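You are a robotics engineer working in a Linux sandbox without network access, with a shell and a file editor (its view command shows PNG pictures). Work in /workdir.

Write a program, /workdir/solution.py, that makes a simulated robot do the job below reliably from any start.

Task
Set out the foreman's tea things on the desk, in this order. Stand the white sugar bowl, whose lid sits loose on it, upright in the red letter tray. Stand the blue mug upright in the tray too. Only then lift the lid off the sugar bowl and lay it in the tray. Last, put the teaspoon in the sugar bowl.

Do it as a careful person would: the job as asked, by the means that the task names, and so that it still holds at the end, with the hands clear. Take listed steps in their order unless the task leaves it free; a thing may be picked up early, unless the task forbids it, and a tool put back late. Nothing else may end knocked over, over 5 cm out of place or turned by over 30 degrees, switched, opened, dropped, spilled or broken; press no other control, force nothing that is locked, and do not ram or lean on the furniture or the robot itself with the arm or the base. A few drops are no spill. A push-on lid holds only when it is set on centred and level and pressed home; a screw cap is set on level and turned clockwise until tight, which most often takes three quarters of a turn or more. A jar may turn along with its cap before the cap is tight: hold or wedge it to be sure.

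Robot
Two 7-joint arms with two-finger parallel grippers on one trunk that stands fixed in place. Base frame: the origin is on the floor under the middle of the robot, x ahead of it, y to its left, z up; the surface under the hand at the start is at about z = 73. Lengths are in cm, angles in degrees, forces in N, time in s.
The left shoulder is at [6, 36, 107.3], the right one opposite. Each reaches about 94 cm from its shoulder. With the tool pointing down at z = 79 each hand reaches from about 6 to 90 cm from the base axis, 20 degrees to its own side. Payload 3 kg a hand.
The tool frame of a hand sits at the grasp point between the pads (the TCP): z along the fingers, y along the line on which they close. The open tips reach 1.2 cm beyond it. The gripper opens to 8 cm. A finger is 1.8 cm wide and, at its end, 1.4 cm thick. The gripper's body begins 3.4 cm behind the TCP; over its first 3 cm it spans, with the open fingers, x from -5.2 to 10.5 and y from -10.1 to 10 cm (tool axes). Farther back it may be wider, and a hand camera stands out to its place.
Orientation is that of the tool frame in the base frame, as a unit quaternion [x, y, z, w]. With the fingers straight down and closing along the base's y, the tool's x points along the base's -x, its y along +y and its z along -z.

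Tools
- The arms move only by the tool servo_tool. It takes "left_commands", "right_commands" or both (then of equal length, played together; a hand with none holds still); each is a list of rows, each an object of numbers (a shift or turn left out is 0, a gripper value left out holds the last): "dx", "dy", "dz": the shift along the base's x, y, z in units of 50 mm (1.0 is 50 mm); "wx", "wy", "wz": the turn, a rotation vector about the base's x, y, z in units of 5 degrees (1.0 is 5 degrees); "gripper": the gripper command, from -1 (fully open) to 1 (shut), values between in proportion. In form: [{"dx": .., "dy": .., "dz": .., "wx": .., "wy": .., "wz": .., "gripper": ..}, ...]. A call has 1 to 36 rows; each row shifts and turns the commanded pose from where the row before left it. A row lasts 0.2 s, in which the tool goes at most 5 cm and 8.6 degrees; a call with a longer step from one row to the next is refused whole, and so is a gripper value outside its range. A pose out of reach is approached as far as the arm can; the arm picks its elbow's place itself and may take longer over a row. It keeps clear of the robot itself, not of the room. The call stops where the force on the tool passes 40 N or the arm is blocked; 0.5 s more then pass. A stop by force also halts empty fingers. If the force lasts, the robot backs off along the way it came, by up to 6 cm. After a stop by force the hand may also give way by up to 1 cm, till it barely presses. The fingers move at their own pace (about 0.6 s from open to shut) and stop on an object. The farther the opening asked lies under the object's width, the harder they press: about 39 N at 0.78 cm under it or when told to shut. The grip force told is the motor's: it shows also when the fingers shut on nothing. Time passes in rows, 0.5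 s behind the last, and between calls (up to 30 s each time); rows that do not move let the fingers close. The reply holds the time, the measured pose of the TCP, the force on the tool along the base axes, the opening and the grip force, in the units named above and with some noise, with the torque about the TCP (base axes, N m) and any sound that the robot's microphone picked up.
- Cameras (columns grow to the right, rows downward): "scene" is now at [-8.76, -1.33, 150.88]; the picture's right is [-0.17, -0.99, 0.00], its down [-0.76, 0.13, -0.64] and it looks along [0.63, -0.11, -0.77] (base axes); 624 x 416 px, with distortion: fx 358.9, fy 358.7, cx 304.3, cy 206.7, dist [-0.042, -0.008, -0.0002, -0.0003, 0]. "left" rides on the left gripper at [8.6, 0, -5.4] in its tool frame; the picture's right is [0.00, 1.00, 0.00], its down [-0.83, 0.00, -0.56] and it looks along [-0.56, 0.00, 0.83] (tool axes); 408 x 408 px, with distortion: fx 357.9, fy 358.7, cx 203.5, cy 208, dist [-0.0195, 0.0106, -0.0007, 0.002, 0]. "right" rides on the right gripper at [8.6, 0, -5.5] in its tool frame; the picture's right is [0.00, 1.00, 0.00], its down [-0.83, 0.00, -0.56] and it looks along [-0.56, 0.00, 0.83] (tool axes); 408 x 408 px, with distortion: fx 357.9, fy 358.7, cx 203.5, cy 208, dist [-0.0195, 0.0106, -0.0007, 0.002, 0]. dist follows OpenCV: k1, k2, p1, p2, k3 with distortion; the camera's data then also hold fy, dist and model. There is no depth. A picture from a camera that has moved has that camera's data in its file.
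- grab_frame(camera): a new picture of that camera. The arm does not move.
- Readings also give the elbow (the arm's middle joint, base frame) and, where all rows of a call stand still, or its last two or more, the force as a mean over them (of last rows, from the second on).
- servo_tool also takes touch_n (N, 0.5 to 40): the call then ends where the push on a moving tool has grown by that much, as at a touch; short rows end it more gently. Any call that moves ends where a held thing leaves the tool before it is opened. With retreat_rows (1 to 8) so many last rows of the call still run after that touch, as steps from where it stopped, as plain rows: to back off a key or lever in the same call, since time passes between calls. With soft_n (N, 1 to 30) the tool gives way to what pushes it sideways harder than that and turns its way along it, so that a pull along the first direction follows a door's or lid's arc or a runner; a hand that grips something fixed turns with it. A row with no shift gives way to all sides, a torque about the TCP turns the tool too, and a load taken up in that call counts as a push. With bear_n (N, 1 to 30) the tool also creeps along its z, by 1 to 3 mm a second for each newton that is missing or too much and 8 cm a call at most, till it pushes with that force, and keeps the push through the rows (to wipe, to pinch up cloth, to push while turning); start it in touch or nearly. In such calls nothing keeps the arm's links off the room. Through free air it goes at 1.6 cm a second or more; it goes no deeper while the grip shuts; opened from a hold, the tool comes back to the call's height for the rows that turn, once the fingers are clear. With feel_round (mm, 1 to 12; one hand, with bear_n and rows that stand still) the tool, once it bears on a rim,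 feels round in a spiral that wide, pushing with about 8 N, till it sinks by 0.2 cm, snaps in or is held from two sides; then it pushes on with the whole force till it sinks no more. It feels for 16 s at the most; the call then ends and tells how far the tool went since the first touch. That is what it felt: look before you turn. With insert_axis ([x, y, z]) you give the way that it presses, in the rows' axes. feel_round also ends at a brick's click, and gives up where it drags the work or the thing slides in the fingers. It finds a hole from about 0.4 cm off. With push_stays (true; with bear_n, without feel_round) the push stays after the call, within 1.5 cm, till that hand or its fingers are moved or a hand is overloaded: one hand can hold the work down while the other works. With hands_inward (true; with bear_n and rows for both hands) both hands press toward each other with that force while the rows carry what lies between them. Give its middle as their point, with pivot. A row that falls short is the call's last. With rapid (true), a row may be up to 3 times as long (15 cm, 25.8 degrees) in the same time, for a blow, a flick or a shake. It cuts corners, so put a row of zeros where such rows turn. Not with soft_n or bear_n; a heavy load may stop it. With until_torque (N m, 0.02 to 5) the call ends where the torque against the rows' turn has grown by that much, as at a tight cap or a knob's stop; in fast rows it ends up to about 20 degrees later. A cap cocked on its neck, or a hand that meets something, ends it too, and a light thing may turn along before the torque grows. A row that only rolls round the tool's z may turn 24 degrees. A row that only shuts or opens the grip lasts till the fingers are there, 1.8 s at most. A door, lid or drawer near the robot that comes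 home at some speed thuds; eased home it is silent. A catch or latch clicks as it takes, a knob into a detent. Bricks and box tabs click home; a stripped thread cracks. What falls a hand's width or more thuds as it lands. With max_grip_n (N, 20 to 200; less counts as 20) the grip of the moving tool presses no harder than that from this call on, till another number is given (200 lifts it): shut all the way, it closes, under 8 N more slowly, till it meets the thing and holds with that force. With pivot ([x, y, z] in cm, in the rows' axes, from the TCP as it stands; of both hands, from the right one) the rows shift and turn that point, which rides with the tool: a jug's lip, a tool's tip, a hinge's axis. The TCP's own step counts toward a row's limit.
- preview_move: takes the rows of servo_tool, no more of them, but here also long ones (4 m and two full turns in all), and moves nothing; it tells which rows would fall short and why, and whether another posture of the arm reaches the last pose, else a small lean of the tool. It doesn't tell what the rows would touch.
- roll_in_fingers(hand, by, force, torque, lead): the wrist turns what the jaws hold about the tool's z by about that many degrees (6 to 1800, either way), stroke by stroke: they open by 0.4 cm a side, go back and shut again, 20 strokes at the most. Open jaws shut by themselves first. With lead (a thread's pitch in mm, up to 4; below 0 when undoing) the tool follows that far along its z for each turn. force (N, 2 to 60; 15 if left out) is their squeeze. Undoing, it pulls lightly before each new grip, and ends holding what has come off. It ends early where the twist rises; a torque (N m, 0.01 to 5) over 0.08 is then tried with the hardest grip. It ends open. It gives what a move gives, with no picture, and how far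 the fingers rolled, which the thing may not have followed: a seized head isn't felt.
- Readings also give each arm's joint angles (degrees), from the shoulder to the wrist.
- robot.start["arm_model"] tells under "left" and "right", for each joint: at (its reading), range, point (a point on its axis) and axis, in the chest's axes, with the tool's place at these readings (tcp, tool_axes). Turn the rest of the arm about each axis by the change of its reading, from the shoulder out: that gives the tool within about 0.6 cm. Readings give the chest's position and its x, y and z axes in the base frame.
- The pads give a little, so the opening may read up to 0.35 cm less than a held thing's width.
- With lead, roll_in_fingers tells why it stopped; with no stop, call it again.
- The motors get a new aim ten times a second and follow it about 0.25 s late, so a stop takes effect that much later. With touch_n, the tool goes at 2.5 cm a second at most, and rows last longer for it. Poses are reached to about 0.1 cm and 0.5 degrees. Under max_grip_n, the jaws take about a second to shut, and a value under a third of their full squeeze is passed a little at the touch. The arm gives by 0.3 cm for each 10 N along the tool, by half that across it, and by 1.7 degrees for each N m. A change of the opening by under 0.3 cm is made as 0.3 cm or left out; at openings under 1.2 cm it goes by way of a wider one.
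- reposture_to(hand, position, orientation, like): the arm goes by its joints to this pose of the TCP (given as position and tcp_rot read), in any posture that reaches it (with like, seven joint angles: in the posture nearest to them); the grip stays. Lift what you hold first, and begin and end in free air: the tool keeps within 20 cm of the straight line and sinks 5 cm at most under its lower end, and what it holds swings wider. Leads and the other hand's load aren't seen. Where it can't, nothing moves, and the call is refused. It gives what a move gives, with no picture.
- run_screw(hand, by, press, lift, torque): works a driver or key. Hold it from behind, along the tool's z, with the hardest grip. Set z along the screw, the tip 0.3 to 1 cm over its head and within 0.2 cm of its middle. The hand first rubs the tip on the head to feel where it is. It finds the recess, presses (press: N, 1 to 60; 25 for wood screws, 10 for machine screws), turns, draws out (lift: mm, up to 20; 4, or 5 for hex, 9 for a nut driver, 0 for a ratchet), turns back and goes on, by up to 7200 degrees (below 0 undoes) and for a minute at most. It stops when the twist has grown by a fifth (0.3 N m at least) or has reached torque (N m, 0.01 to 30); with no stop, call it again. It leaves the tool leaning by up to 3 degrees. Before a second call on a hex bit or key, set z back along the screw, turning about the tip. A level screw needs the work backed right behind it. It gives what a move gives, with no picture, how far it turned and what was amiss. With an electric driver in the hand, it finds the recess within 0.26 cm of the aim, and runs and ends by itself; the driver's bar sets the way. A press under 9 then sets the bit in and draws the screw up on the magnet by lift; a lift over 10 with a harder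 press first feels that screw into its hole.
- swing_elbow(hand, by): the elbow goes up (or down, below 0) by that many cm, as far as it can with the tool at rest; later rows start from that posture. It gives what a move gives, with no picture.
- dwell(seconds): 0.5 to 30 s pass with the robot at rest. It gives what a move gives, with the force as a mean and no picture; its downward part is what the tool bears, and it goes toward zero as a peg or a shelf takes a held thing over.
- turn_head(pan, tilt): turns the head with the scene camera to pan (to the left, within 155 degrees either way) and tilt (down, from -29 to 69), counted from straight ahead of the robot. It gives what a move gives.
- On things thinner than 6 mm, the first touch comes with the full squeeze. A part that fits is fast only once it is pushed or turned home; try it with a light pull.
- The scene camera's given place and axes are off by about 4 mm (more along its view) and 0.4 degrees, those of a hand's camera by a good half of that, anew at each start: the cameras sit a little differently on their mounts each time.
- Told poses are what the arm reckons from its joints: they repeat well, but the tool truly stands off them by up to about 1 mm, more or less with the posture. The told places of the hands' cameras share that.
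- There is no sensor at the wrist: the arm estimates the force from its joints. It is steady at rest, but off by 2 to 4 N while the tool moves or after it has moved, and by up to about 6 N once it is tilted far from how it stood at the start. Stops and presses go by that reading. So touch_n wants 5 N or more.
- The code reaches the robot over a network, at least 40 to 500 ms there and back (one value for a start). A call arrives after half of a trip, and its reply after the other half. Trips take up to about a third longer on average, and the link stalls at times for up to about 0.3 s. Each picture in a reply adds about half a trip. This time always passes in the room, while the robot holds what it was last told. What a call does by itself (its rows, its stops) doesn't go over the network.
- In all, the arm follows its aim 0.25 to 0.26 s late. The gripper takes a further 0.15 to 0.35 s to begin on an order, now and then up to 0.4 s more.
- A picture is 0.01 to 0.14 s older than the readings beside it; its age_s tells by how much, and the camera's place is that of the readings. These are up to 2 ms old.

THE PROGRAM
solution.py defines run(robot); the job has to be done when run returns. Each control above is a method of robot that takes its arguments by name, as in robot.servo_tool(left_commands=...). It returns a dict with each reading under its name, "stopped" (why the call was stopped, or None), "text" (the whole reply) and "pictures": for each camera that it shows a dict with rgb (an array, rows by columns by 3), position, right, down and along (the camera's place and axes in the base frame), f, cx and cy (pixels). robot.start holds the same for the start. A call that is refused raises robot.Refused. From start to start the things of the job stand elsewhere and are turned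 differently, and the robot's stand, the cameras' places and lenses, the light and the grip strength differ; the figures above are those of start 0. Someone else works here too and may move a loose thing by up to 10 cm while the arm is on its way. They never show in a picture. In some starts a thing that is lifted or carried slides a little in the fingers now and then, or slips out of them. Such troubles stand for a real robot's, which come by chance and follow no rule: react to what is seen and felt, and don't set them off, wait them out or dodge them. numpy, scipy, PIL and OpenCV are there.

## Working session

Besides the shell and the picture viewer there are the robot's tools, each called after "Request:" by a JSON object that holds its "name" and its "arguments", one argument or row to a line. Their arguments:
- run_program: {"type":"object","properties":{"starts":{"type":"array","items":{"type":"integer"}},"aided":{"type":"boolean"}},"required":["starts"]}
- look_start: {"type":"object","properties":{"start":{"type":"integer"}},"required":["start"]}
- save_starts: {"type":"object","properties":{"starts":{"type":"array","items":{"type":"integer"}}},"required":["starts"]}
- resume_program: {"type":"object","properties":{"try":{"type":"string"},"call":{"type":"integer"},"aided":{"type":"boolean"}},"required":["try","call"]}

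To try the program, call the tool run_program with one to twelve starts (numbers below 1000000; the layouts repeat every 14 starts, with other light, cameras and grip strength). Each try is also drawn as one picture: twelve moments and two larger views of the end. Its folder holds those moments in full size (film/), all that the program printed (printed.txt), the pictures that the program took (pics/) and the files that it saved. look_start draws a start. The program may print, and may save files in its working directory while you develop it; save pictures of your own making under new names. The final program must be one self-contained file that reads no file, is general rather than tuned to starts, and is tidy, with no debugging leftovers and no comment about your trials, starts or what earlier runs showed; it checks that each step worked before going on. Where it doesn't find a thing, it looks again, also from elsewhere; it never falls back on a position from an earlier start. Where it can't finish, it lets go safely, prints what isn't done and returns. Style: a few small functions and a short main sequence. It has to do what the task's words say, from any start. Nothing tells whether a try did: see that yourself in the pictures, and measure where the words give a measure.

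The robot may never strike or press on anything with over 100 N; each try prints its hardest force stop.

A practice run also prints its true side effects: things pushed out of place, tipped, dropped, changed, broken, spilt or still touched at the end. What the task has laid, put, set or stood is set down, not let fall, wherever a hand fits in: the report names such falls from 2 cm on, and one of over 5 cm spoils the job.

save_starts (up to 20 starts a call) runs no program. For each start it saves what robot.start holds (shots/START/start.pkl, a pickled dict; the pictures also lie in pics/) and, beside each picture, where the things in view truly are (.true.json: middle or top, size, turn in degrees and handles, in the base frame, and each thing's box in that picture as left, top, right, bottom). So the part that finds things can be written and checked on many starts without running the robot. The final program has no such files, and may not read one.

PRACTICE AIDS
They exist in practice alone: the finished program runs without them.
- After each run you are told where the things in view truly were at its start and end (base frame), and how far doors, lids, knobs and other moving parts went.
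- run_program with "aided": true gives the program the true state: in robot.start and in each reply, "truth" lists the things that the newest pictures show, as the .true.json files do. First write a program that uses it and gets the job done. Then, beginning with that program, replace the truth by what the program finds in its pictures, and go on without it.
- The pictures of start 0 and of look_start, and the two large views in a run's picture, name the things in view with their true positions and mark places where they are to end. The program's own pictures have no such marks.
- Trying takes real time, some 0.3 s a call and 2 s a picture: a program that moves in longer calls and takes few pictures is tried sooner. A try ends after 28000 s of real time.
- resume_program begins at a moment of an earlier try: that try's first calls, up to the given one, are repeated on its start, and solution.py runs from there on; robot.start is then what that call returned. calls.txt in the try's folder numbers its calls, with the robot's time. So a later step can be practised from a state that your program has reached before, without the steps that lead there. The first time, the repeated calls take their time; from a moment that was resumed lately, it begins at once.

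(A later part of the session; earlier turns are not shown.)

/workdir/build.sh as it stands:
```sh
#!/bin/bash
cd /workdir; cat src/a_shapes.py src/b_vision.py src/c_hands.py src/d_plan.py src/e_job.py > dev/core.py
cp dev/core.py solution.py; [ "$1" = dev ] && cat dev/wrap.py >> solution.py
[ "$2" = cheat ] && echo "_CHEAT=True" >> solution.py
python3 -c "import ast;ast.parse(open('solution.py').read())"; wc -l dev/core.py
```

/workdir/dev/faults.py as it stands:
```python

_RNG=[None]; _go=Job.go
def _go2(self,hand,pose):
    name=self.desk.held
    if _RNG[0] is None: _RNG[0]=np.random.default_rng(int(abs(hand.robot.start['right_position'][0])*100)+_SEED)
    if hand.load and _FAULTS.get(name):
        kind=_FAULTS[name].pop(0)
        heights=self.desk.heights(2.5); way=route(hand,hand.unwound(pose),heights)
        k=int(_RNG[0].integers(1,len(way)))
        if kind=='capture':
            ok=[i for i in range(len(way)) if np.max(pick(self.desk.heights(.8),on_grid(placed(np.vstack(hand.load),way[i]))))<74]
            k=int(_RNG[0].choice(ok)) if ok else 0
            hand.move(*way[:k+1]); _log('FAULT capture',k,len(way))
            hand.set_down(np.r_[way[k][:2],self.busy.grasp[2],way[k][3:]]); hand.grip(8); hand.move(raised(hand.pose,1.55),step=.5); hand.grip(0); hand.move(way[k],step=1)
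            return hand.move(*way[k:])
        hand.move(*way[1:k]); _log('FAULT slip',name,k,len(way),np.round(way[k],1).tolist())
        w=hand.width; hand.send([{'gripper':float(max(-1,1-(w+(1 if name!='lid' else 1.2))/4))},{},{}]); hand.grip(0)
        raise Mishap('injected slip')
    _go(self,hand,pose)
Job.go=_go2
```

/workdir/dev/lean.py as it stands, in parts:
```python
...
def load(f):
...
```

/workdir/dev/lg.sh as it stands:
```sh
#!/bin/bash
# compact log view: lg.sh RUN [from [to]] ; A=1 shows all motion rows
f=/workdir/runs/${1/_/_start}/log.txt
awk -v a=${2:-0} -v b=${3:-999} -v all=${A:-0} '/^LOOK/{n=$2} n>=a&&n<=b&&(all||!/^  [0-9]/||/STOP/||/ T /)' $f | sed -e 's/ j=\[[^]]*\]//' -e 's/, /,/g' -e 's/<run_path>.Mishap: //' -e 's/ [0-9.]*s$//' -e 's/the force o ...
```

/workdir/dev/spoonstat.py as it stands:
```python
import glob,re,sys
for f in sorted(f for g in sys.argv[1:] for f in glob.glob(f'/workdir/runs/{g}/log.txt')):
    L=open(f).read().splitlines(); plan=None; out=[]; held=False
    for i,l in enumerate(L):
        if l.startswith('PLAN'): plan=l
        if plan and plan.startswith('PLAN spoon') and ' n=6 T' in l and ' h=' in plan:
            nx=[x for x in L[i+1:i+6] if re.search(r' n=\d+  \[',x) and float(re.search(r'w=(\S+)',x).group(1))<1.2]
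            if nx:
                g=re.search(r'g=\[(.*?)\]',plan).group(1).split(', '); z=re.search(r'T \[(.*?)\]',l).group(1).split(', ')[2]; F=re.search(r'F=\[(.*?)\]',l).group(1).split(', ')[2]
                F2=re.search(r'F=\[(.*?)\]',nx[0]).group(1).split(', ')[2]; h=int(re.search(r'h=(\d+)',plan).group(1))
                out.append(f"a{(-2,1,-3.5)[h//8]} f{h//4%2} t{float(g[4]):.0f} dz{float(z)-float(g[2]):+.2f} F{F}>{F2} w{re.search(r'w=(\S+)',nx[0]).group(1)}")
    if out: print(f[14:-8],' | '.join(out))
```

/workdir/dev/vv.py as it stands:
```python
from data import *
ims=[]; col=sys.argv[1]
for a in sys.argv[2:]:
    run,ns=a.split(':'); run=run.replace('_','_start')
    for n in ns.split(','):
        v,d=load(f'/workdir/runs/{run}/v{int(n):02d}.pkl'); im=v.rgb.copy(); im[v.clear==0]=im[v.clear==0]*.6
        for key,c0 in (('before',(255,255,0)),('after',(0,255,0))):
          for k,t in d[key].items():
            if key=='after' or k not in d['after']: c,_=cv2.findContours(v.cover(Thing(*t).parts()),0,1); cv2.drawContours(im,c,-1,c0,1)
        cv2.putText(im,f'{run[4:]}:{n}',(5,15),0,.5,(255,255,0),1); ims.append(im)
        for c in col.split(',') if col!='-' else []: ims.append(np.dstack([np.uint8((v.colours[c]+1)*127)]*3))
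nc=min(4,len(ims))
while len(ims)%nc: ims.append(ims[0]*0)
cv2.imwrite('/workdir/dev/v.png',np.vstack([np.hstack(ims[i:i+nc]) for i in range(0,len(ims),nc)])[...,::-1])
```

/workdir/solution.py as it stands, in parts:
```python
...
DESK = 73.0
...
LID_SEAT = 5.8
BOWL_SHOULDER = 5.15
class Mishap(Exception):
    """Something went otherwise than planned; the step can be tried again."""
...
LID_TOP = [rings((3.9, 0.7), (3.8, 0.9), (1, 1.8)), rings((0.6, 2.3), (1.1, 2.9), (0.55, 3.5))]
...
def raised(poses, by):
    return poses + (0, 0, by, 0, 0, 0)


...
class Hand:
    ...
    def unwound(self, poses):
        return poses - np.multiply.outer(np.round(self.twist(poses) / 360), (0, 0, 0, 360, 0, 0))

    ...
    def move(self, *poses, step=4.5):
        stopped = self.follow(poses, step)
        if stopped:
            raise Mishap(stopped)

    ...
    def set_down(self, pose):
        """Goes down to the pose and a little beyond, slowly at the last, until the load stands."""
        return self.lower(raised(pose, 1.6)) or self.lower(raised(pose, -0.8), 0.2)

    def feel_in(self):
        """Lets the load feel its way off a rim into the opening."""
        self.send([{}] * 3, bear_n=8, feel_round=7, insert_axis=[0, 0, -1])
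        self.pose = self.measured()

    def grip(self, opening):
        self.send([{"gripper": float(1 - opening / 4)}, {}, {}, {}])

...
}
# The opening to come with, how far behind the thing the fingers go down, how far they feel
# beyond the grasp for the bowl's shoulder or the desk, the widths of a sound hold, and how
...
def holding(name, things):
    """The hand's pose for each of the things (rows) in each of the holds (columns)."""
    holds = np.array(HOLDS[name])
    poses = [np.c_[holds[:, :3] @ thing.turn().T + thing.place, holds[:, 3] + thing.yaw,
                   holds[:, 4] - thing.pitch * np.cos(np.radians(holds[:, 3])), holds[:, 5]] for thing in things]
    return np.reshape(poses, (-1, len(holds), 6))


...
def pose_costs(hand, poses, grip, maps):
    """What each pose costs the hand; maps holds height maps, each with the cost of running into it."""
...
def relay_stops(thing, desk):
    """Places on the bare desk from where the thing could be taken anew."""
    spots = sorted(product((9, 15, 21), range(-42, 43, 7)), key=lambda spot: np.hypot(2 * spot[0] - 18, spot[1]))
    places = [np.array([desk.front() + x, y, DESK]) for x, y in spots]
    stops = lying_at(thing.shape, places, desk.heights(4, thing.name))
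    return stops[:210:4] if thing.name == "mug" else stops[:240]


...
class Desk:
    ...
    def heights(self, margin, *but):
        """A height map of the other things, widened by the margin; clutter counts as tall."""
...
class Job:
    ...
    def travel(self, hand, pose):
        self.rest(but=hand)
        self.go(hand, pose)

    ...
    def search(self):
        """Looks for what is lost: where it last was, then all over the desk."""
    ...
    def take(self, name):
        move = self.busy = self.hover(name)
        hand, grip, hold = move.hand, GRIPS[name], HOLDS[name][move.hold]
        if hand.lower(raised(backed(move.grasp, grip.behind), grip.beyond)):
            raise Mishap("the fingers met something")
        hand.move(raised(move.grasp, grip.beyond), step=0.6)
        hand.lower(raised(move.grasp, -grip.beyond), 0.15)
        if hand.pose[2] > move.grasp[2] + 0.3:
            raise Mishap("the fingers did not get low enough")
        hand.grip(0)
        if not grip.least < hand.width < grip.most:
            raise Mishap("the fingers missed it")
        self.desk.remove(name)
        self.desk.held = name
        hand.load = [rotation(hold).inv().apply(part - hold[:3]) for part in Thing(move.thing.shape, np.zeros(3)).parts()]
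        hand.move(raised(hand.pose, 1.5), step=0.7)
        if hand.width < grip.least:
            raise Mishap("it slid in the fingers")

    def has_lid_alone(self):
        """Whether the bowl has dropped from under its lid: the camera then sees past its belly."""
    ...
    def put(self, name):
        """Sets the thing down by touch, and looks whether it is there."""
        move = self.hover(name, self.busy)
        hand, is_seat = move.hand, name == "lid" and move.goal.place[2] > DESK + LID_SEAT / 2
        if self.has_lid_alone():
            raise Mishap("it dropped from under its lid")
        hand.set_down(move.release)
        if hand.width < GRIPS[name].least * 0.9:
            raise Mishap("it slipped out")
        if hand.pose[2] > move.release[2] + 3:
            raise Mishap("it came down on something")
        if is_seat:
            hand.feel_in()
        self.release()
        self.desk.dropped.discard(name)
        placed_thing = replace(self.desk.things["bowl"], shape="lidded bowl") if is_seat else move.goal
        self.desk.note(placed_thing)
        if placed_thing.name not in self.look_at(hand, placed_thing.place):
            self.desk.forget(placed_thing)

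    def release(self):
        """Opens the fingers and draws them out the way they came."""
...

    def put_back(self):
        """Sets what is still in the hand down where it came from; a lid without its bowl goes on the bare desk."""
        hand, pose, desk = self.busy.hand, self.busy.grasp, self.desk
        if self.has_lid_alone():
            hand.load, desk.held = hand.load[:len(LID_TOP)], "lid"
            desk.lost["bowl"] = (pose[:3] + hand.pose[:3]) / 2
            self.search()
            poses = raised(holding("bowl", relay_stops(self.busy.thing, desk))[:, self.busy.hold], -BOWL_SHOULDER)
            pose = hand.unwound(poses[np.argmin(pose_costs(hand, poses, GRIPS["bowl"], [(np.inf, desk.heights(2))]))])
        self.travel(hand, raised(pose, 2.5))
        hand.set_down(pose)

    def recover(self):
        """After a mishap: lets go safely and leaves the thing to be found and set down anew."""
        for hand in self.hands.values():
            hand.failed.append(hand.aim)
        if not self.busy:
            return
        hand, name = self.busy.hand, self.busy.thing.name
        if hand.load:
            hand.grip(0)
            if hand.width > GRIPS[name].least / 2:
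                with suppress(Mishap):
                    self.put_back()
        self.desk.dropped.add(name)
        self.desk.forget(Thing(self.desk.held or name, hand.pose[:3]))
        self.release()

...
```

```bash
cd /workdir && python3 - <<'EOF'
def sub(f,a,b):
    s=open(f).read(); assert s.count(a)==1,(f,a,s.count(a)); open(f,'w').write(s.replace(a,b))
A,B,C,D,E=['src/'+n+'.py' for n in('a_shapes','b_vision','c_hands','d_plan','e_job')]
s=open(D).read(); a=s.index('# The opening to come with'); b=s.index('Move = ')
open(D,'w').write(s[:a]+'''# The opening to come with; how far behind the thing the fingers go down; how far they feel
# beyond the grasp for the bowl's shoulder or the desk; the widths of a sound hold; how much
# lower than planned the thing may come to hang; and how far the hand may be turned from a
# hold: a spoon then swings into line as the fingers shut.
Grip = namedtuple("Grip", "opening behind beyond least most sag skews")
GRIPS = {"bowl": Grip(8.0, 2.6, 0.4, 7.72, 8.0, 1.0, range(0, 360, 15)),
         "lid": Grip(4.6, 0, 0, 1.4, 2.3, 1.2, range(0, 360, 15)),
         "mug": Grip(3.6, 0, 0, 0.2, 1.3, 3.0, [0]),
         "spoon": Grip(8.0, 0, 0.4, 0.07, 1.3, 3.0, [0, -20, 20, -40, 40, -55, 55, -66, 66])}
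'''+s[b:])
sub(E,'''        hand.grip(0)
        if not grip.least < hand.width < grip.most:
            raise Mishap("the fingers missed it")''','''        hand.grip(grip.most)
        hand.grip(0)
        if not grip.least < hand.width < grip.most:
            raise Mishap("the fingers missed it")''')
sub(E,'''        if hand.width < grip.least:
            raise''','''        if not grip.least < hand.width < grip.most:
            raise''')
sub(E,'''        hand, is_seat = move.hand, name == "lid" and move.goal.place[2] > DESK + LID_SEAT / 2
''','''        hand, grip = move.hand, GRIPS[name]
''')
sub(E,'''        hand.set_down(move.release)
        if hand.width < GRIPS[name].least * 0.9:
            raise Mishap("it slipped out")
        if hand.pose[2] > move.release[2] + 3:
            raise Mishap("it came down on something")
        if is_seat:
            hand.feel_in()
''','''        touched = hand.set_down(move.release)
        if hand.width < grip.least * 0.9 or not (touched or name == "spoon"):
            raise Mishap("it slipped out")
        if hand.pose[2] > move.release[2] + grip.sag:
            raise Mishap("it came down on something")
        is_seat = name == "lid" and move.goal.place[2] > DESK + LID_SEAT / 2
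        if is_seat and hand.pose[2] > move.release[2] + 0.25:
            hand.feel_in()
''')
s=open(E).read(); a=s.index('    def put_back('); b=s.index('    def recover(')
open(E,'w').write(s[:a]+'''    def put_back(self):
        """Sets what is still in the hand down where it came from; a lid without its bowl goes on the bare desk."""
        hand, pose = self.busy.hand, self.busy.grasp
        if not self.has_lid_alone():
            self.travel(hand, raised(pose, 2.5))
        if self.has_lid_alone():
            pose = self.place_for_lid()
            self.travel(hand, raised(pose, 2.5))
        hand.set_down(pose)

    def place_for_lid(self):
        """Finds the bowl that has dropped from under its lid; gives the pose that sets the lid down clear of it."""
        hand, desk = self.busy.hand, self.desk
        hand.load, desk.held = hand.load[:len(LID_TOP)], "lid"
        desk.lost["bowl"] = (self.busy.grasp[:3] + hand.pose[:3]) / 2
        self.search()
        poses = raised(holding("bowl", relay_stops(self.busy.thing, desk))[:, self.busy.hold], -BOWL_SHOULDER)
        return hand.unwound(poses[np.argmin(pose_costs(hand, poses, GRIPS["bowl"], [(np.inf, desk.heights(2))]))])

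'''+s[b:])
EOF
./build.sh dev; cat dev/faults.py >> solution.py; echo "_SEED=1; _FAULTS={'bowl':['slip'],'mug':['slip'],'lid':['slip'],'spoon':['slip']}" >> solution.py
cat > dev/res.py <<'EOF'
import sys,glob,re
for f in sorted((f for g in sys.argv[1:] for f in glob.glob(f'/workdir/runs/{g}/log.txt')),key=lambda f:(f[14:17],int(f[23:-8]))):
    L=open(f).read().splitlines(); out=[]
    for i,l in enumerate(L):
        if l.startswith('LOOK'): n=l.split()[1]
        if l.startswith('FAULT'):
            h=[x for x in L[i+1:i+8] if x.startswith('HELD')]
            out.append(f"[{n}] {' '.join(l.split()[1:5])} -> "+(re.sub(r', ',',',h[-1][5:]) if h else '?'))
        if l.startswith('MISHAP') and 'injected' not in l: out.append(f"[{n}] "+l.split(': ',1)[1][:45])
    print(f[14:-8],'\n   '.join(['']+out[:14]))
EOF
```

```text
1012 dev/core.py
```

Request:
{"name": "run_program", "arguments": {
  "starts": [1,2,6,11,12,13],
  "aided": true
}}

```text
start 1: the program ran to its end; ended at 945 s after 420 calls; force stops 0; side effects: mug blue broken; sugar bowl lid broken; mug blue was dropped, not set down; picture: runs/016_start1/film.png
truly, at the start (base frame, cm): sugar bowl middle [73.0, 13.0, 76.2], turned 180.0 degrees; card tray top [73.1, -27.0, 73.4], turned 10.0 degrees; mug middle [76.1, 48.8, 77.7], turned -43.0 degrees; sugar bowl lid middle [73.0, 13.0, 80.6], turned 180.0 degrees; teaspoon middle [78.3, 30.0, 73.7], turned 140.0 degrees; letter tray middle [73.1, -27.0, 76.2], turned 10.0 degrees; handset middle [103.4, -31.7, 79.6], turned -100.0 degrees
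truly, at the end (base frame, cm): sugar bowl middle [77.6, -18.3, 76.6], turned -78.0 degrees; card tray top [73.2, -29.1, 73.4], turned 8.0 degrees; mug middle [-5813.3, 146.5, -6002.4], turned 40.0 degrees; sugar bowl lid middle [-6315.7, 143.0, -6000.7], turned -150.0 degrees; teaspoon middle [78.3, 30.0, 73.7], turned 140.0 degrees
truly, parts that move: desk phone zero key slides from 0 (shut) to 2 (open) mm: -0 at the start, -0 to -0 on the way, -0 at the end; monitor power button slides from 0 (shut) to 2 (open) mm: -0 at the start, -0 to -0 on the way, -0 at the end; top foremans desk drawer slides from 0 (shut) to 525 (open) mm: 0 at the start, 0 to 0 on the way, 0 at the end; middle foremans desk drawer slides from 0 (shut) to 525 (open) mm: 0 at the start, 0 to 0 on the way, 0 at the end
bowl: injected slip
bowl: the fingers met something
bowl: the fingers met something
bowl: the fingers did not get low enough
mug: injected slip
mug: the mug is not to be seen
mug: the mug is not to be seen
mug: the mug is not to be seen
mug: the mug is not to be seen
search: the arm fell short
mug: the mug is not to be seen
mug: the mug is not to be seen
mug: the mug is not to be seen
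search: the arm fell short
mug: the mug is not to be seen
mug: the mug is not to be seen
Not done: the mug is not in the tray
Not done: the lid is not in the tray
Not done: the teaspoon is not in the sugar bowl

start 2: the program ran to its end; ended at 406 s after 191 calls; force stops 0; side effects: none; picture: runs/016_start2/film.png
truly, at the start (base frame, cm): sugar bowl middle [73.0, 13.0, 76.2], turned 180.0 degrees; card tray top [71.5, -30.0, 73.4], turned 13.0 degrees; mug middle [88.1, 41.2, 77.7], turned -106.0 degrees; sugar bowl lid middle [73.0, 13.0, 80.6], turned -180.0 degrees; teaspoon middle [60.4, 47.1, 73.7], turned -102.0 degrees; letter tray middle [71.5, -30.0, 76.2], turned 13.0 degrees
truly, at the end (base frame, cm): sugar bowl middle [74.5, -19.5, 76.6], turned 157.0 degrees; card tray top [71.5, -30.0, 73.4], turned 13.0 degrees; mug middle [63.1, -23.2, 78.1], turned -117.0 degrees; sugar bowl lid middle [72.7, -35.8, 75.2], turned 91.0 degrees; teaspoon middle [75.8, -17.4, 79.0], turned -121.0 degrees
truly, parts that move: monitor power button slides from 0 (shut) to 2 (open) mm: -0 at the start, -0 to -0 on the way, -0 at the end; top foremans desk drawer slides from 0 (shut) to 525 (open) mm: 0 at the start, 0 to 0 on the way, 0 at the end; middle foremans desk drawer slides from 0 (shut) to 525 (open) mm: 0 at the start, 0 to 0 on the way, 0 at the end; desk phone zero key slides from 0 (shut) to 2 (open) mm: -0 at the start, -0 to -0 on the way, -0 at the end; desk phone nine key slides from 0 (shut) to 2 (open) mm: -0 at the start, -0 to -0 on the way, -0 at the end
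bowl: injected slip
mug: injected slip
lid: injected slip
spoon: injected slip

start 6: the program ran to its end; ended at 544 s after 263 calls; force stops 0; side effects: sugar bowl lid was dropped, not set down; sugar bowl was dropped, not set down; sugar bowl was let fall 7 cm into its place; sugar bowl lid was let fall 14 cm into its place; picture: runs/016_start6/film.png
truly, at the start (base frame, cm): sugar bowl middle [73.0, 8.0, 76.2], turned 180.0 degrees; card tray top [69.2, -20.1, 73.4], turned 85.0 degrees; mug middle [67.3, 37.7, 77.7], turned -2.0 degrees; sugar bowl lid middle [73.0, 8.0, 80.6], turned -180.0 degrees; teaspoon middle [81.6, 32.2, 73.7], turned -5.0 degrees; letter tray middle [69.2, -20.1, 76.2], turned 85.0 degrees
truly, at the end (base frame, cm): sugar bowl middle [60.0, -12.7, 76.6], turned -165.0 degrees; card tray top [69.1, -19.3, 73.4], turned 84.0 degrees; mug middle [60.5, -23.6, 78.1], turned 4.0 degrees; sugar bowl lid middle [69.6, -24.1, 75.4], turned -67.0 degrees; teaspoon middle [81.6, 32.2, 73.7], turned -5.0 degrees
truly, parts that move: monitor power button slides from 0 (shut) to 2 (open) mm: -0 at the start, -0 to -0 on the way, -0 at the end; top foremans desk drawer slides from 0 (shut) to 525 (open) mm: 0 at the start, 0 to 0 on the way, 0 at the end
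bowl: injected slip
bowl: the fingers did not get low enough
bowl: the fingers missed it
mug: injected slip
lid: the lid is not to be seen
lid: the lid is not to be seen
lid: there is no room for the hand
lid: there is no room for the hand
lid: there is no room for the hand
lid: there is no room for the hand
lid: there is no room for the hand
lid: there is no room for the hand
lid: there is no room for the hand
lid: there is no room for the hand
Not done: the lid is not in the tray
Not done: the teaspoon is not in the sugar bowl

start 11: the program ran to its end; ended at 457 s after 216 calls; force stops 0; side effects: none; picture: runs/016_start11/film.png
truly, at the start (base frame, cm): sugar bowl middle [73.0, 3.0, 76.2], turned 180.0 degrees; card tray top [71.4, -37.6, 73.4], turned 21.0 degrees; mug middle [79.0, 15.0, 77.7], turned 159.0 degrees; sugar bowl lid middle [73.0, 3.0, 80.6], turned -180.0 degrees; teaspoon middle [58.5, 28.2, 73.7], turned -97.0 degrees; letter tray middle [71.4, -37.6, 76.2], turned 21.0 degrees
truly, at the end (base frame, cm): sugar bowl middle [68.3, -28.7, 76.6], turned -159.0 degrees; card tray top [71.4, -37.6, 73.4], turned 21.0 degrees; mug middle [69.9, -47.4, 78.1], turned 90.0 degrees; sugar bowl lid middle [79.1, -41.3, 75.2], turned -116.0 degrees; teaspoon middle [69.0, -25.9, 79.3], turned -106.0 degrees
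truly, parts that move: monitor power button slides from 0 (shut) to 2 (open) mm: -0 at the start, -0 to -0 on the way, -0 at the end; top foremans desk drawer slides from 0 (shut) to 525 (open) mm: 0 at the start, 0 to 0 on the way, 0 at the end; middle foremans desk drawer slides from 0 (shut) to 525 (open) mm: 0 at the start, 0 to 0 on the way, 0 at the end; desk phone zero key slides from 0 (shut) to 2 (open) mm: -0 at the start, -0 to -0 on the way, -0 at the end; desk phone nine key slides from 0 (shut) to 2 (open) mm: -0 at the start, -0 to -0 on the way, -0 at the end
bowl: injected slip
mug: injected slip
lid: injected slip
spoon: injected slip

start 12: the program ran to its end; ended at 330 s after 148 calls; force stops 0; side effects: sugar bowl lid was dropped, not set down; sugar bowl lid was let fall 12 cm into its place; picture: runs/016_start12/film.png
truly, at the start (base frame, cm): sugar bowl middle [73.0, 8.0, 76.2], turned 180.0 degrees; card tray top [70.1, -26.9, 73.4], turned -149.0 degrees; mug middle [67.7, 40.7, 77.7], turned -16.0 degrees; sugar bowl lid middle [73.0, 8.0, 80.6], turned 180.0 degrees; teaspoon middle [61.4, 23.8, 73.7], turned 109.0 degrees; letter tray middle [70.1, -26.9, 76.2], turned -149.0 degrees
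truly, at the end (base frame, cm): sugar bowl middle [70.5, -16.2, 76.6], turned -114.0 degrees; card tray top [70.1, -26.9, 73.4], turned -149.0 degrees; mug middle [62.8, -22.0, 78.1], turned -17.0 degrees; sugar bowl lid middle [71.6, -27.4, 75.4], turned -136.0 degrees; teaspoon middle [61.4, 23.8, 73.7], turned 109.0 degrees
truly, parts that move: monitor power button slides from 0 (shut) to 2 (open) mm: -0 at the start, -0 to -0 on the way, -0 at the end; top foremans desk drawer slides from 0 (shut) to 525 (open) mm: 0 at the start, 0 to 0 on the way, 0 at the end; desk phone zero key slides from 0 (shut) to 2 (open) mm: -0 at the start, -0 to -0 on the way, -0 at the end; desk phone nine key slides from 0 (shut) to 2 (open) mm: -0 at the start, -0 to -0 on the way, -0 at the end; middle foremans desk drawer slides from 0 (shut) to 525 (open) mm: 0 at the start, 0 to 0 on the way, 0 at the end
bowl: it slid in the fingers
mug: injected slip
lid: injected slip
lid: the lid is not to be seen
lid: the lid is not to be seen
lid: the lid is not to be seen
lid: the lid is not to be seen
lid: the lid is not to be seen
lid: the lid is not to be seen
lid: the lid is not to be seen
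lid: the lid is not to be seen
lid: the lid is not to be seen
Not done: the lid is not in the tray
Not done: the teaspoon is not in the sugar bowl

start 13: the program ran to its end; ended at 513 s after 233 calls; force stops 0; side effects: none; picture: runs/016_start13/film.png
truly, at the start (base frame, cm): sugar bowl middle [73.0, 13.0, 76.2], turned 180.0 degrees; card tray top [67.1, -26.7, 73.4], turned -7.0 degrees; mug middle [85.8, 52.0, 77.7], turned 179.0 degrees; sugar bowl lid middle [73.0, 13.0, 80.6], turned -180.0 degrees; teaspoon middle [70.3, 45.1, 73.7], turned -132.0 degrees; letter tray middle [67.1, -26.7, 76.2], turned -7.0 degrees
truly, at the end (base frame, cm): sugar bowl middle [73.7, -18.2, 76.6], turned 176.0 degrees; card tray top [67.0, -26.7, 73.4], turned -7.0 degrees; mug middle [60.5, -34.3, 78.1], turned 101.0 degrees; sugar bowl lid middle [61.9, -20.2, 75.2], turned -117.0 degrees; teaspoon middle [74.6, -21.0, 79.3], turned 105.0 degrees
truly, parts that move: monitor power button slides from 0 (shut) to 2 (open) mm: -0 at the start, -0 to -0 on the way, -0 at the end; top foremans desk drawer slides from 0 (shut) to 525 (open) mm: 0 at the start, 0 to 0 on the way, 0 at the end; middle foremans desk drawer slides from 0 (shut) to 525 (open) mm: 0 at the start, 0 to 0 on the way, 0 at the end; desk phone zero key slides from 0 (shut) to 2 (open) mm: -0 at the start, -0 to -0 on the way, -0 at the end; desk phone nine key slides from 0 (shut) to 2 (open) mm: -0 at the start, -0 to -0 on the way, -0 at the end
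bowl: injected slip
lid: the lid is not to be seen
lid: the lid is not to be seen
lid: injected slip
lid: the lid is not to be seen
mug: injected slip
spoon: injected slip
```

```bash
cd /workdir && python3 dev/res.py '016_*'; python3 dev/spoonstat.py '016_*'
```

```text
016_start1 
   [6] slip bowl 9 14 -> bowl [75.0,-5.3,77.2] -164.0 tilt 30 foot 72.1
   [9] the fingers met something
   [12] the fingers met something
   [16] the fingers did not get low enough
   [45] slip mug 22 26 -> mug [-5813.3,146.5,-6002.4] 40.0 tilt 137 foot -6010.7
   [56] the mug is not to be seen
   [67] the mug is not to be seen
   [78] the mug is not to be seen
   [89] the mug is not to be seen
   [99] the arm fell short
   [110] the mug is not to be seen
   [121] the mug is not to be seen
   [132] the mug is not to be seen
   [132] the arm fell short
016_start2 
   [6] slip bowl 9 15 -> bowl [73.6,-5.1,76.2] -173.0 tilt 0 foot 73.0
   [13] slip mug 6 31 -> mug [83.1,30.4,77.8] -115.0 tilt 0 foot 73.0
   [20] slip lid 6 8 -> lid [75.4,-30.6,75.2] 142.0 tilt 0 foot 73.4
   [27] slip spoon 7 21 -> spoon [61.3,33.2,73.7] -89.0 tilt 0 foot 73.0
016_start6 
   [6] slip bowl 9 14 -> bowl [64.8,-11.5,77.5] -174.0 tilt 59 foot 70.7
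   [9] the fingers did not get low enough
   [12] the fingers missed it
   [38] slip mug 12 27 -> mug [64.6,11.6,77.8] -7.0 tilt 1 foot 72.9
   [63] the lid is not to be seen
   [73] the lid is not to be seen
   [82] there is no room for the hand
   [82] there is no room for the hand
   [82] there is no room for the hand
   [82] there is no room for the hand
   [82] there is no room for the hand
   [82] there is no room for the hand
   [82] there is no room for the hand
   [82] there is no room for the hand
016_start11 
   [6] slip bowl 1 14 -> bowl [73.0,2.8,76.2] 180.0 tilt 0 foot 73.0
   [13] slip mug 2 8 -> mug [77.5,13.2,77.8] 155.0 tilt 0 foot 73.0
   [24] slip lid 6 8 -> lid [75.5,-35.0,75.2] 169.0 tilt 0 foot 73.4
   [31] slip spoon 4 14 -> spoon [59.8,21.7,73.7] -89.0 tilt 0 foot 73.0
016_start12 
   [6] it slid in the fingers
   [6] slip bowl 1 2 -> bowl [72.2,7.5,76.2] -170.0 tilt 0 foot 73.0
   [13] slip mug 3 27 -> mug [67.5,36.3,77.7] 0.0 tilt 0 foot 73.0
   [20] slip lid 5 10 -> lid [71.6,-27.4,75.4] -136.0 tilt 138 foot 71.1
   [22] the lid is not to be seen
   [24] the lid is not to be seen
   [26] the lid is not to be seen
   [28] the lid is not to be seen
   [30] the lid is not to be seen
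   [32] the lid is not to be seen
   [34] the lid is not to be seen
   [36] the lid is not to be seen
   [38] the lid is not to be seen
016_start13 
   [6] slip bowl 6 15 -> bowl [73.8,0.9,76.2] -175.0 tilt 0 foot 73.0
   [9] the lid is not to be seen
   [12] the lid is not to be seen
   [15] slip lid 1 7 -> lid [72.6,13.2,74.8] -120.0 tilt 0 foot 73.0
   [18] the lid is not to be seen
   [29] slip mug 32 35 -> mug [64.1,-19.7,78.1] 112.0 tilt 0 foot 73.4
   [40] slip spoon 12 23 -> spoon [66.1,30.2,73.7] 154.0 tilt 0 foot 73.0
016_start11 a1 f0 t0 dz+0.03 F-0.1>0.6 w0.48 | a-2 f0 t0 dz+0.05 F-0.4>-1.2 w0.67 | a-2 f1 t-30 dz-0.05 F6.4>8.2 w0.67
016_start13 a-2 f1 t0 dz+0.08 F-1.0>-1.2 w0.67 | a1 f1 t0 dz+0.07 F0.4>0.4 w0.48 | a-2 f0 t22 dz+0.08 F-0.2>0.0 w0.63
016_start2 a1 f0 t0 dz+0.13 F1.6>0.1 w0.51 | a-2 f0 t0 dz+0.13 F0.1>-0.5 w0.62 | a-2 f1 t-30 dz+0.00 F4.5>4.0 w0.66
```

```bash
cd /workdir && dev/lg.sh 016_1 6 46 | grep -v "^HELD" | awk '!/^LOOK/||NR<40||/LOOK 4[0-9]/' | cut -c1-150 | head -64
```

```text
LOOK 6 1.8s | spoon q0.34 e=[18.65,-10.79] -31 | lidded bowl q0.47 e=[0.29,0.13]
PLAN bowl right c=2.6 h=2 g=[72.9,13.1,79.4,45.0,20.0] r=[76.8,-17.1,79.8,60.0,20.0] goal=[77.0,-16.8,73.4],60
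  46.0 r n=13 T [71.1,11.24,79.98,44.99,19.87,0.13] F=[0.8,0.6,-0.5] w=7.98  
  49.5 r n=6 T [73.0,13.05,79.27,45.01,19.93,-0.03] F=[1.2,-0.8,1.8] w=7.99  
PLAN bowl right c=1.4 h=2 g=[72.9,13.1,79.4,0.0,20.0] r=[76.8,-17.1,79.8,60.0,20.0] goal=[77.0,-16.8,73.4],60
FAULT slip bowl 9 14 [75.6,-7.8,88.3,55.4,20.0,0.0]
   TEXT joints allow a turn about the tool's z of: [180.0,-200.0] / chest position: [-0.0,0.01,107.31] / chest axes: [[1.0,0.0,0.0],[0.0,1.0,0.0],[0.0
MISHAP injected slip
RELEASE bowl
LOOK 7 0.9s | lidded bowl q0.26 e=[0.49,0.42]
PLAN bowl right c=4.2 h=0 g=[75.5,-4.9,79.4,-60.0,0.0] r=[71.7,-17.7,79.8,60.0,0.0] goal=[71.7,-17.7,73.4],60
LOOK 8 0.3s | lidded bowl q0.37 e=[0.16,-0.22]
PLAN bowl right c=4.2 h=0 g=[75.2,-5.5,79.4,-60.0,0.0] r=[71.7,-17.7,79.8,60.0,0.0] goal=[71.7,-17.7,73.4],60
LOOK 9 0.2s | lidded bowl q0.31 e=[0.47,-0.38]
PLAN bowl right c=3.9 h=0 g=[75.5,-5.7,79.4,-60.0,0.0] r=[71.7,-17.7,79.8,60.0,0.0] goal=[71.7,-17.7,73.4],60
  81.3 r n=13 T [74.28,-3.44,80.19,-60.0,0.14,0.21] F=[0.6,-0.7,0.5] w=7.97 STOP touch
MISHAP the fingers met something
RELEASE bowl
LOOK 10 0.9s | lidded bowl q0.17 e=[0.21,0.31]
PLAN bowl right c=4.6 h=0 g=[75.4,-5.1,79.4,-75.0,0.0] r=[71.7,-17.7,79.8,60.0,0.0] goal=[71.7,-17.7,73.4],60
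LOOK 11 0.4s | lidded bowl q0.28 e=[0.17,-0.18]
PLAN bowl right c=4.3 h=1 g=[75.2,-5.6,79.4,-75.0,10.0] r=[76.9,-16.9,79.8,40.0,10.0] goal=[77.0,-16.8,73.4],40
LOOK 12 1.0s | lidded bowl q0.14 e=[0.29,-0.43]
PLAN bowl right c=2.6 h=1 g=[75.3,-5.8,79.4,-75.0,10.0] r=[76.9,-16.9,79.8,40.0,10.0] goal=[77.0,-16.8,73.4],40
  102.9 r n=13 T [74.54,-3.26,80.16,-74.89,9.71,-0.22] F=[2.8,-1.1,0.0] w=7.97 STOP touch
MISHAP the fingers met something
RELEASE bowl
LOOK 13 0.7s | lidded bowl q0.09 e=[0.16,0.15]
PLAN bowl right c=6.7 h=2 g=[75.1,-5.2,79.4,-60.0,20.0] r=[76.7,-17.1,79.8,40.0,20.0] goal=[77.0,-16.8,73.4],40
LOOK 14 0.3s | lidded bowl q0.14 e=[0.41,-0.54]
PLAN bowl right c=10.0 h=1 g=[75.6,-5.9,79.4,-75.0,10.0] r=[76.9,-16.9,79.8,40.0,10.0] goal=[77.0,-16.8,73.4],40
LOOK 15 0.3s | lidded bowl q0.18 e=[0.04,-0.34]
PLAN bowl right c=7.8 h=1 g=[75.2,-5.7,79.4,-75.0,10.0] r=[76.9,-16.9,79.8,40.0,10.0] goal=[77.0,-16.8,73.4],40
LOOK 16 0.7s | lidded bowl q0.12 e=[0.05,-0.42]
PLAN bowl right c=7.4 h=1 g=[75.2,-5.8,79.4,-75.0,10.0] r=[76.9,-16.9,79.8,40.0,10.0] goal=[77.0,-16.8,73.4],40
  126.8 r n=13 T [74.68,-3.4,80.05,-75.02,10.12,0.39] F=[2.8,0.2,3.4] w=7.98  
MOVED tray [73.1,-27.4,76.3] 10.0 -> [73.2,-28.5,76.3] 9.0 tilt 0
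MOVED bowl [75.5,-5.3,77.3] -165.0 -> [75.4,-6.4,77.2] -164.0 tilt 27
  130.1 r n=6 T [75.21,-5.9,79.78,-75.0,10.1,0.23] F=[0.9,0.4,-1.0] w=7.97 STOP touch
MISHAP the fingers did not get low enough
RELEASE bowl
MOVED bowl [75.5,-6.4,77.2] -164.0 -> [74.6,-6.3,76.3] 175.0 tilt 1
PLAN bowl right c=3.2 h=1 g=[74.5,-6.3,79.4,-60.0,10.0] r=[77.4,-18.7,79.8,60.0,10.0] goal=[77.5,-18.5,73.4],60
PLAN bowl right c=0.9 h=1 g=[74.4,-6.4,79.4,-60.0,10.0] r=[77.4,-18.7,79.8,60.0,10.0] goal=[77.5,-18.5,73.4],60
PLAN bowl right c=0.7 h=1 g=[74.4,-6.4,79.4,-60.0,10.0] r=[77.4,-18.7,79.8,60.0,10.0] goal=[77.5,-18.5,73.4],60
  200.5 r n=15 T [73.16,-4.38,79.83,-60.2,9.89,-0.37] F=[1.6,-0.6,-0.9] w=7.97  
MOVED bowl [74.6,-6.3,76.2] 175.0 -> [74.7,-6.9,76.2] 162.0 tilt 0
  204.4 r n=6 T [74.47,-6.6,79.27,-60.1,9.99,-0.32] F=[1.6,-0.1,0.0] w=7.99 STOP touch
PLAN bowl right c=0.6 h=1 g=[74.4,-6.4,79.4,0.0,10.0] r=[77.4,-18.7,79.8,60.0,10.0] goal=[77.5,-18.5,73.4],60
PLAN bowl right c=-1.9 h=1 g=[74.4,-6.4,79.4,0.0,10.0] r=[77.4,-18.7,79.8,60.0,10.0] goal=[77.5,-18.5,73.4],60
  220.8 r n=22 T [77.34,-18.68,81.52,59.71,10.07,0.04] F=[1.7,0.1,-2.0] w=7.91  
  223.8 r n=12 T [77.31,-18.64,79.72,59.81,9.97,0.09] F=[0.3,0.3,-1.4] w=7.91 STOP touch
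RELEASE bowl
LOOK 40 0.5s | mug q0.48 e=[-0.01,-0.25] -0 LOST ['lid']
PLAN mug left c=5.7 h=93 g=[72.4,46.9,81.2,-33.4,15.0] r=[63.2,-19.8,81.6,-90.0,15.0] goal=[66.9,-20.1,73.4],260
LOOK 41 0.5s | mug q0.36 e=[-0.02,0.02] 3 LOST ['lid']
PLAN mug left c=3.8 h=93 g=[72.6,47.1,81.2,-30.4,15.0] r=[63.2,-19.8,81.6,-90.0,15.0] goal=[66.9,-20.1,73.4],260
MOVED mug [76.1,48.8,77.7] -43.0 -> [74.0,43.6,77.8] -45.0 tilt 0
MOVED mug [74.0,43.6,77.8] -45.0 -> [73.0,41.2,77.7] -45.0 tilt 0
LOOK 42 3.0s | mug q0.23 e=[0.46,1.42] 34 LOST ['lid']
PLAN mug left c=5.5 h=77 g=[69.4,41.4,81.2,-41.2,15.0] r=[63.2,-19.8,81.6,-90.0,15.0] goal=[66.9,-20.1,73.4],300
LOOK 43 0.4s | mug q0.38 e=[-0.03,-0.02] 39 LOST ['lid']
PLAN mug left c=5.5 h=77 g=[69.0,39.4,81.2,-36.5,15.0] r=[63.2,-19.8,81.6,-90.0,15.0] goal=[66.9,-20.1,73.4],300
LOOK 44 0.5s | mug q0.36 e=[-0.02,0.06] 41 LOST ['lid']
```

```bash
cd /workdir/dev && python3 vv.py - 016_1:7,8,17,18 && cp v.png v1.png && python3 vv.py - 016_6:7,8,13,14 && cp v.png v2.png && python3 vv.py - 016_12:21,22,23 016_13:7 && python3 -c "
import cv2,numpy as np
cv2.imwrite('v.png',np.vstack([cv2.imread(f) for f in('v1.png','v2.png','v.png')]))"
```

```text
(no output)
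```

View /workdir/dev/v.png

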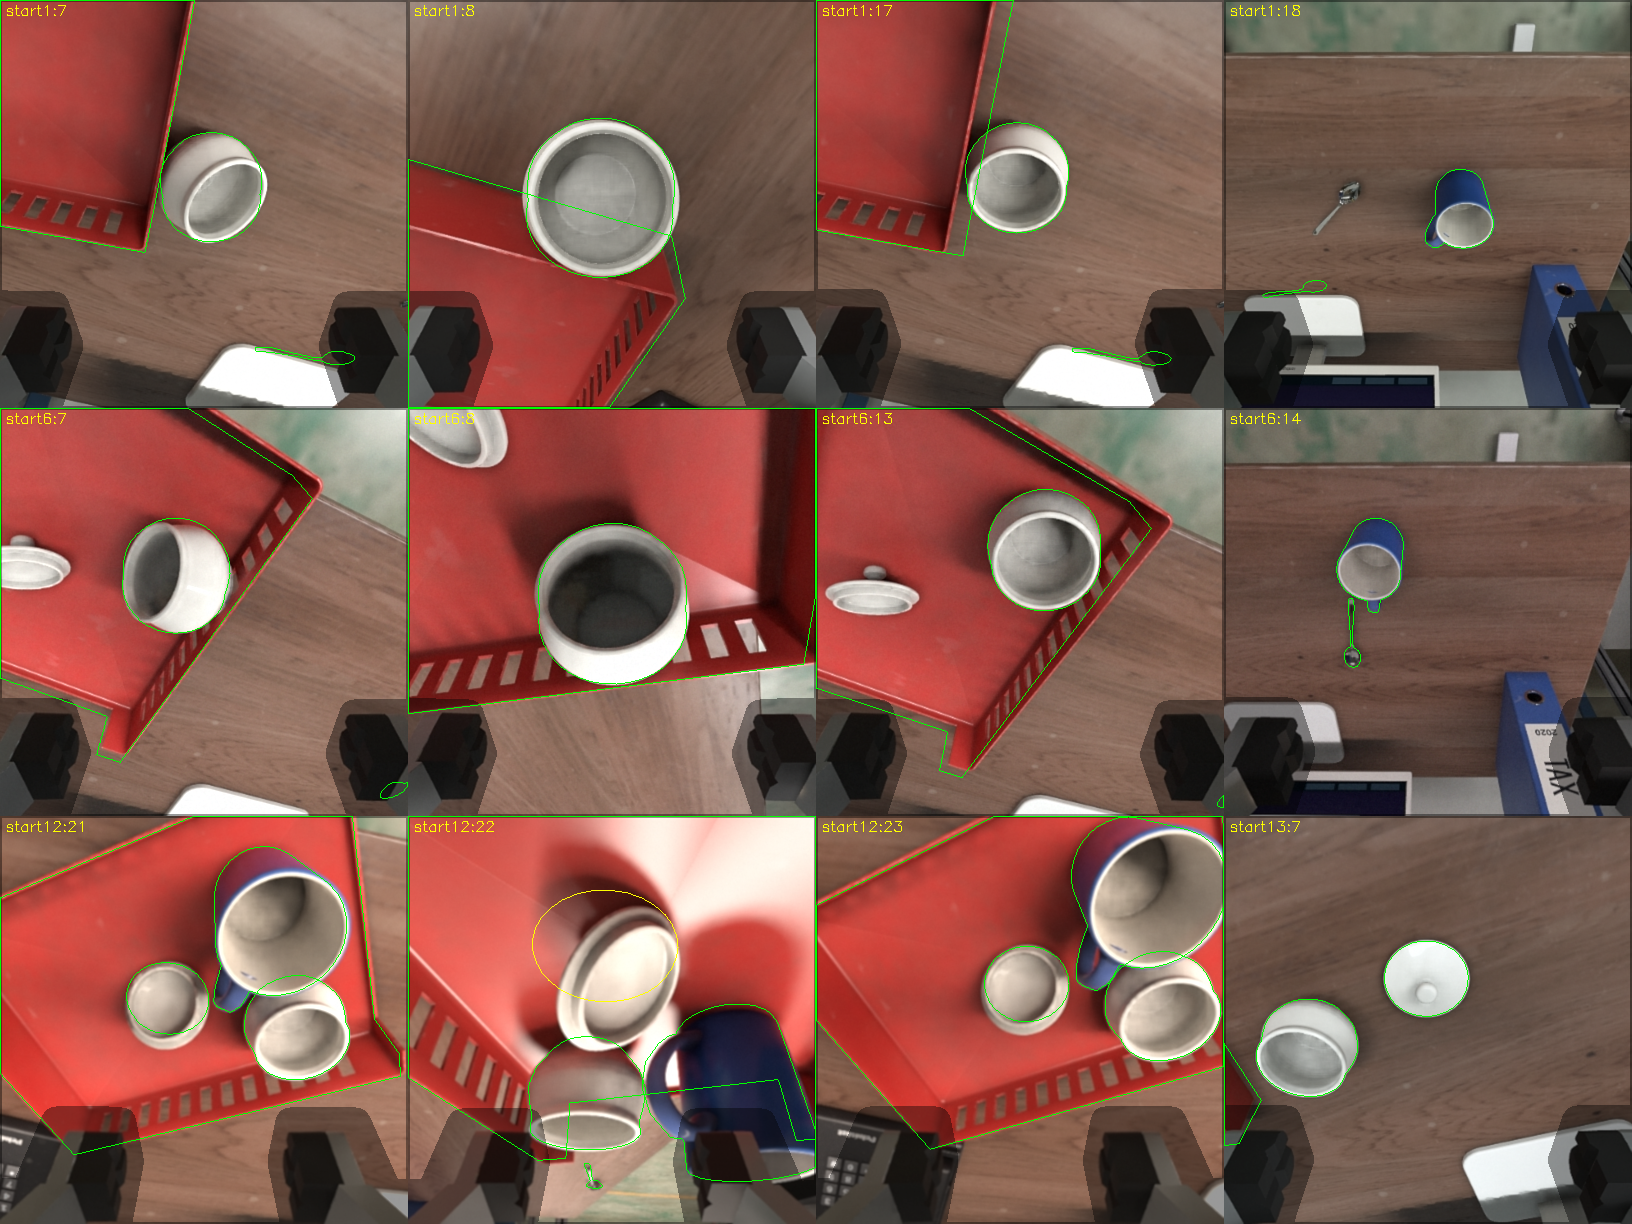

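```bash
cd /workdir/dev && grep -h "LOOK [1-6] " ../runs/016_start1/log.txt | cut -c1-200; python3 vv.py - 016_1:2,5,6 ; cat ev.py data.py | head -70; cd ..; grep -o "spoon q[-0-9.]* e=\[[^]]*\] [-0-9]*" runs/009_*/log.txt runs/015_*/log.txt runs/016_*/log.txt | awk -F'[][,]' '{if ($2*$2+$3*$3>1.2) print}' | head -20
```

```text
LOOK 1 4.1s | spoon q0.22 e=[0.16, -0.34] 2 | mug q0.47 e=[0.2, -0.08] -2 LOST ['tray', 'bowl']
LOOK 2 2.8s | spoon q0.33 e=[-0.01, -0.05] 1 | lidded bowl q0.74 e=[0.04, -0.16] LOST ['tray']
LOOK 3 0.9s | tray q0.44 e=[0.31, -0.3] 0
LOOK 4 0.4s | tray q0.47 e=[0.3, -0.19] 0
LOOK 5 1.6s | spoon q0.45 e=[19.19, -13.42] -31 | lidded bowl q0.53 e=[0.29, 0.13]
LOOK 6 1.8s | spoon q0.34 e=[18.65, -10.79] -31 | lidded bowl q0.47 e=[0.29, 0.13]
from data import *
from multiprocessing import Pool
import zlib
def feat(w,g):
    m=w.matches(g); return [round(float(m[:,0].sum()/(m[:,1].sum()+1)),2)]+[round(float(x),2) for x in m[:,2]/(m[:,3]+1)]
def one(f):
    v,d=load(f); T=truths(d); rng=np.random.default_rng(zlib.crc32(f.encode())); res=[]
    for n,t in T.items():
        w=v.without(hide(T,n)); sh=w.share(t); dist=np.linalg.norm(t.place-v.eye)
        if sh>.3:
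            g=refine(w,t.shifted(*rng.uniform(-.7,.7,2),rng.uniform(-3,3)))
            e=g.place-t.place; r=v.axes[0]
            res.append(('pos',f,t.shape,sh,dist,e@r,e@np.cross(r,(0,0,1)),(g.yaw-t.yaw+180)%360-180,w.quality(g),feat(w,g)))
            a=rng.uniform(0,6.28); g=refine(w,t.shifted(*rng.uniform(3,9)*np.array([np.cos(a),np.sin(a)]),rng.uniform(-10,10)))
            if np.linalg.norm(g.place-t.place)>1.5 and w.share(g)>.3: res.append(('neg',f,t.shape,w.share(g),dist,0,0,0,w.quality(g),feat(w,g)))
    if DET:
      for n in TN:
        if n==d['held'] or (n=='lid' and d['lid_on']): continue
        t=T.get(n); shape=t.shape if t else 'lidded bowl' if n=='bowl' and d['lid_on'] else n
        w=v.without(hide(T,n)); hit=False
        for g in guesses(w,shape,1 if n=='tray' else 3):
            if 'tray' in T and n!='tray' and in_tray(T['tray'],g): g=replace(g,place=np.r_[g.place[:2],TRAY_FLOOR])
            g=refine(w,g)
            if t and np.linalg.norm(g.place-t.place)<1.8 and (n not in('spoon','tray') or abs((g.yaw-t.yaw+180)%360-180)<20): hit=True
            elif w.share(g)>.8: res.append(('fp',f,shape,w.share(g),np.linalg.norm(g.place-v.eye),*g.place[:2],0,w.quality(g),feat(w,g)+[np.round(g.place[:2]).tolist()]))
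        if t and w.share(t)>.85 and not hit: res.append(('miss',f,shape,w.share(t),0,0,0,0,0,[]))
    return res
DET='det' in sys.argv
if __name__=='__main__':
    R=[r for rs in Pool(2).map(one,files(*[a for a in sys.argv[1:] if a!='det']),1) for r in rs]; pickle.dump(R,open('/workdir/dev/ev.pkl','wb'))
    nm=lambda r:r[1].split('/')[-2].replace('start','')+':'+r[1][-6:-4]
    for n in SHAPES:
        ok=lambda r:r[2]==n and r[3]>(.6 if n=='tray' else .4)
        for lo,hi in ((0,24),(24,45),(45,200)):
            P=[r for r in R if r[0]=='pos' and lo<=r[4]<hi and ok(r)]
            if not P: continue
            A=np.array([r[5:9] for r in P]); print(f'{n:5s} {lo}-{hi} n={len(P)} lat {A[:,0].mean():.2f}±{A[:,0].std():.2f} max {abs(A[:,0]).max():.2f} lon {A[:,1].mean():.2f}±{A[:,1].std():.2f} max {abs(A[:,1]).max():.2f} yawmax {abs(A[:,2]).max():.0f} q {np.percentile(A[:,3],[0,10,50]).round(2)}',nm(P[np.argmax(np.hypot(A[:,0],A[:,1]))]))
        P=sorted([r for r in R if r[0]=='pos' and ok(r)],key=lambda r:r[8])[:3]; print('   low',*[f'{nm(r)} s{r[3]:.1f} {r[9]}' for r in P])
        for k in ('neg','fp','miss'):
            N=sorted([r for r in R if r[0]==k and ok(r)],key=lambda r:-r[8])
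            if N: print('  ',k,len(N),*[f'{nm(r)} {r[8]:.2f} {r[9]}' for r in N[:3]])
import sys,glob,pickle,time
sys.path.insert(0,'/workdir/dev')
from core import *
import core
cv2.setNumThreads(1)
TN={'tray':'letter tray','mug':'mug','bowl':'sugar bowl','lid':'sugar bowl lid','spoon':'teaspoon'}
def truths(d):
    """name -> Thing for things at rest; a bowl with its lid has the shape 'lidded bowl'"""
    T={t['name']:t for t in d['truth']}; out={}
    for n in TN:
        t=T.get(TN[n])
        if t and n!=d['held'] and t['tilt']<8 and t['foot_top_z'][0]<73.6:
            p=np.r_[t['centre'][:2],max(t['foot_top_z'][0],73)]
            if n=='mug': p=p-turned((1.9,0,0),t['yaw'])
            out[n]=Thing(n,p,t['yaw'])
    if 'bowl' in out:
        l=T.get(TN['lid']); b=out['bowl']
        on=(d['held']!='lid' and abs(l['foot_top_z'][0]-b.place[2]-5.8)<.5 and np.hypot(*(l['centre'][:2]-b.place[:2]))<1) if l else d['lid_on']
        if on: out['bowl']=replace(b,shape='lidded bowl')
    return out
def hide(T,n):
    P=[p for k,t in T.items() if k not in(n,'tray') for p in t.parts()]
    if 'tray' in T and n!='tray' and not in_tray(T['tray'],T.get(n,T['tray'].shifted(99,0))): P+=T['tray'].parts()[1:]
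    return P
def load(f):
    d=pickle.load(open(f,'rb')); v=View(d['pic'],d['sideways']); v.clear=v.clear&np.unpackbits(d['clear']).reshape(408,408); return v,d
def files(*pats): return [f for a in pats for f in sorted(glob.glob(f'/workdir/runs/{a}/v*.pkl'))]
runs/016_start1/log.txt:spoon q0.45 e=[19.19, -13.42] -31
runs/016_start1/log.txt:spoon q0.34 e=[18.65, -10.79] -31
```

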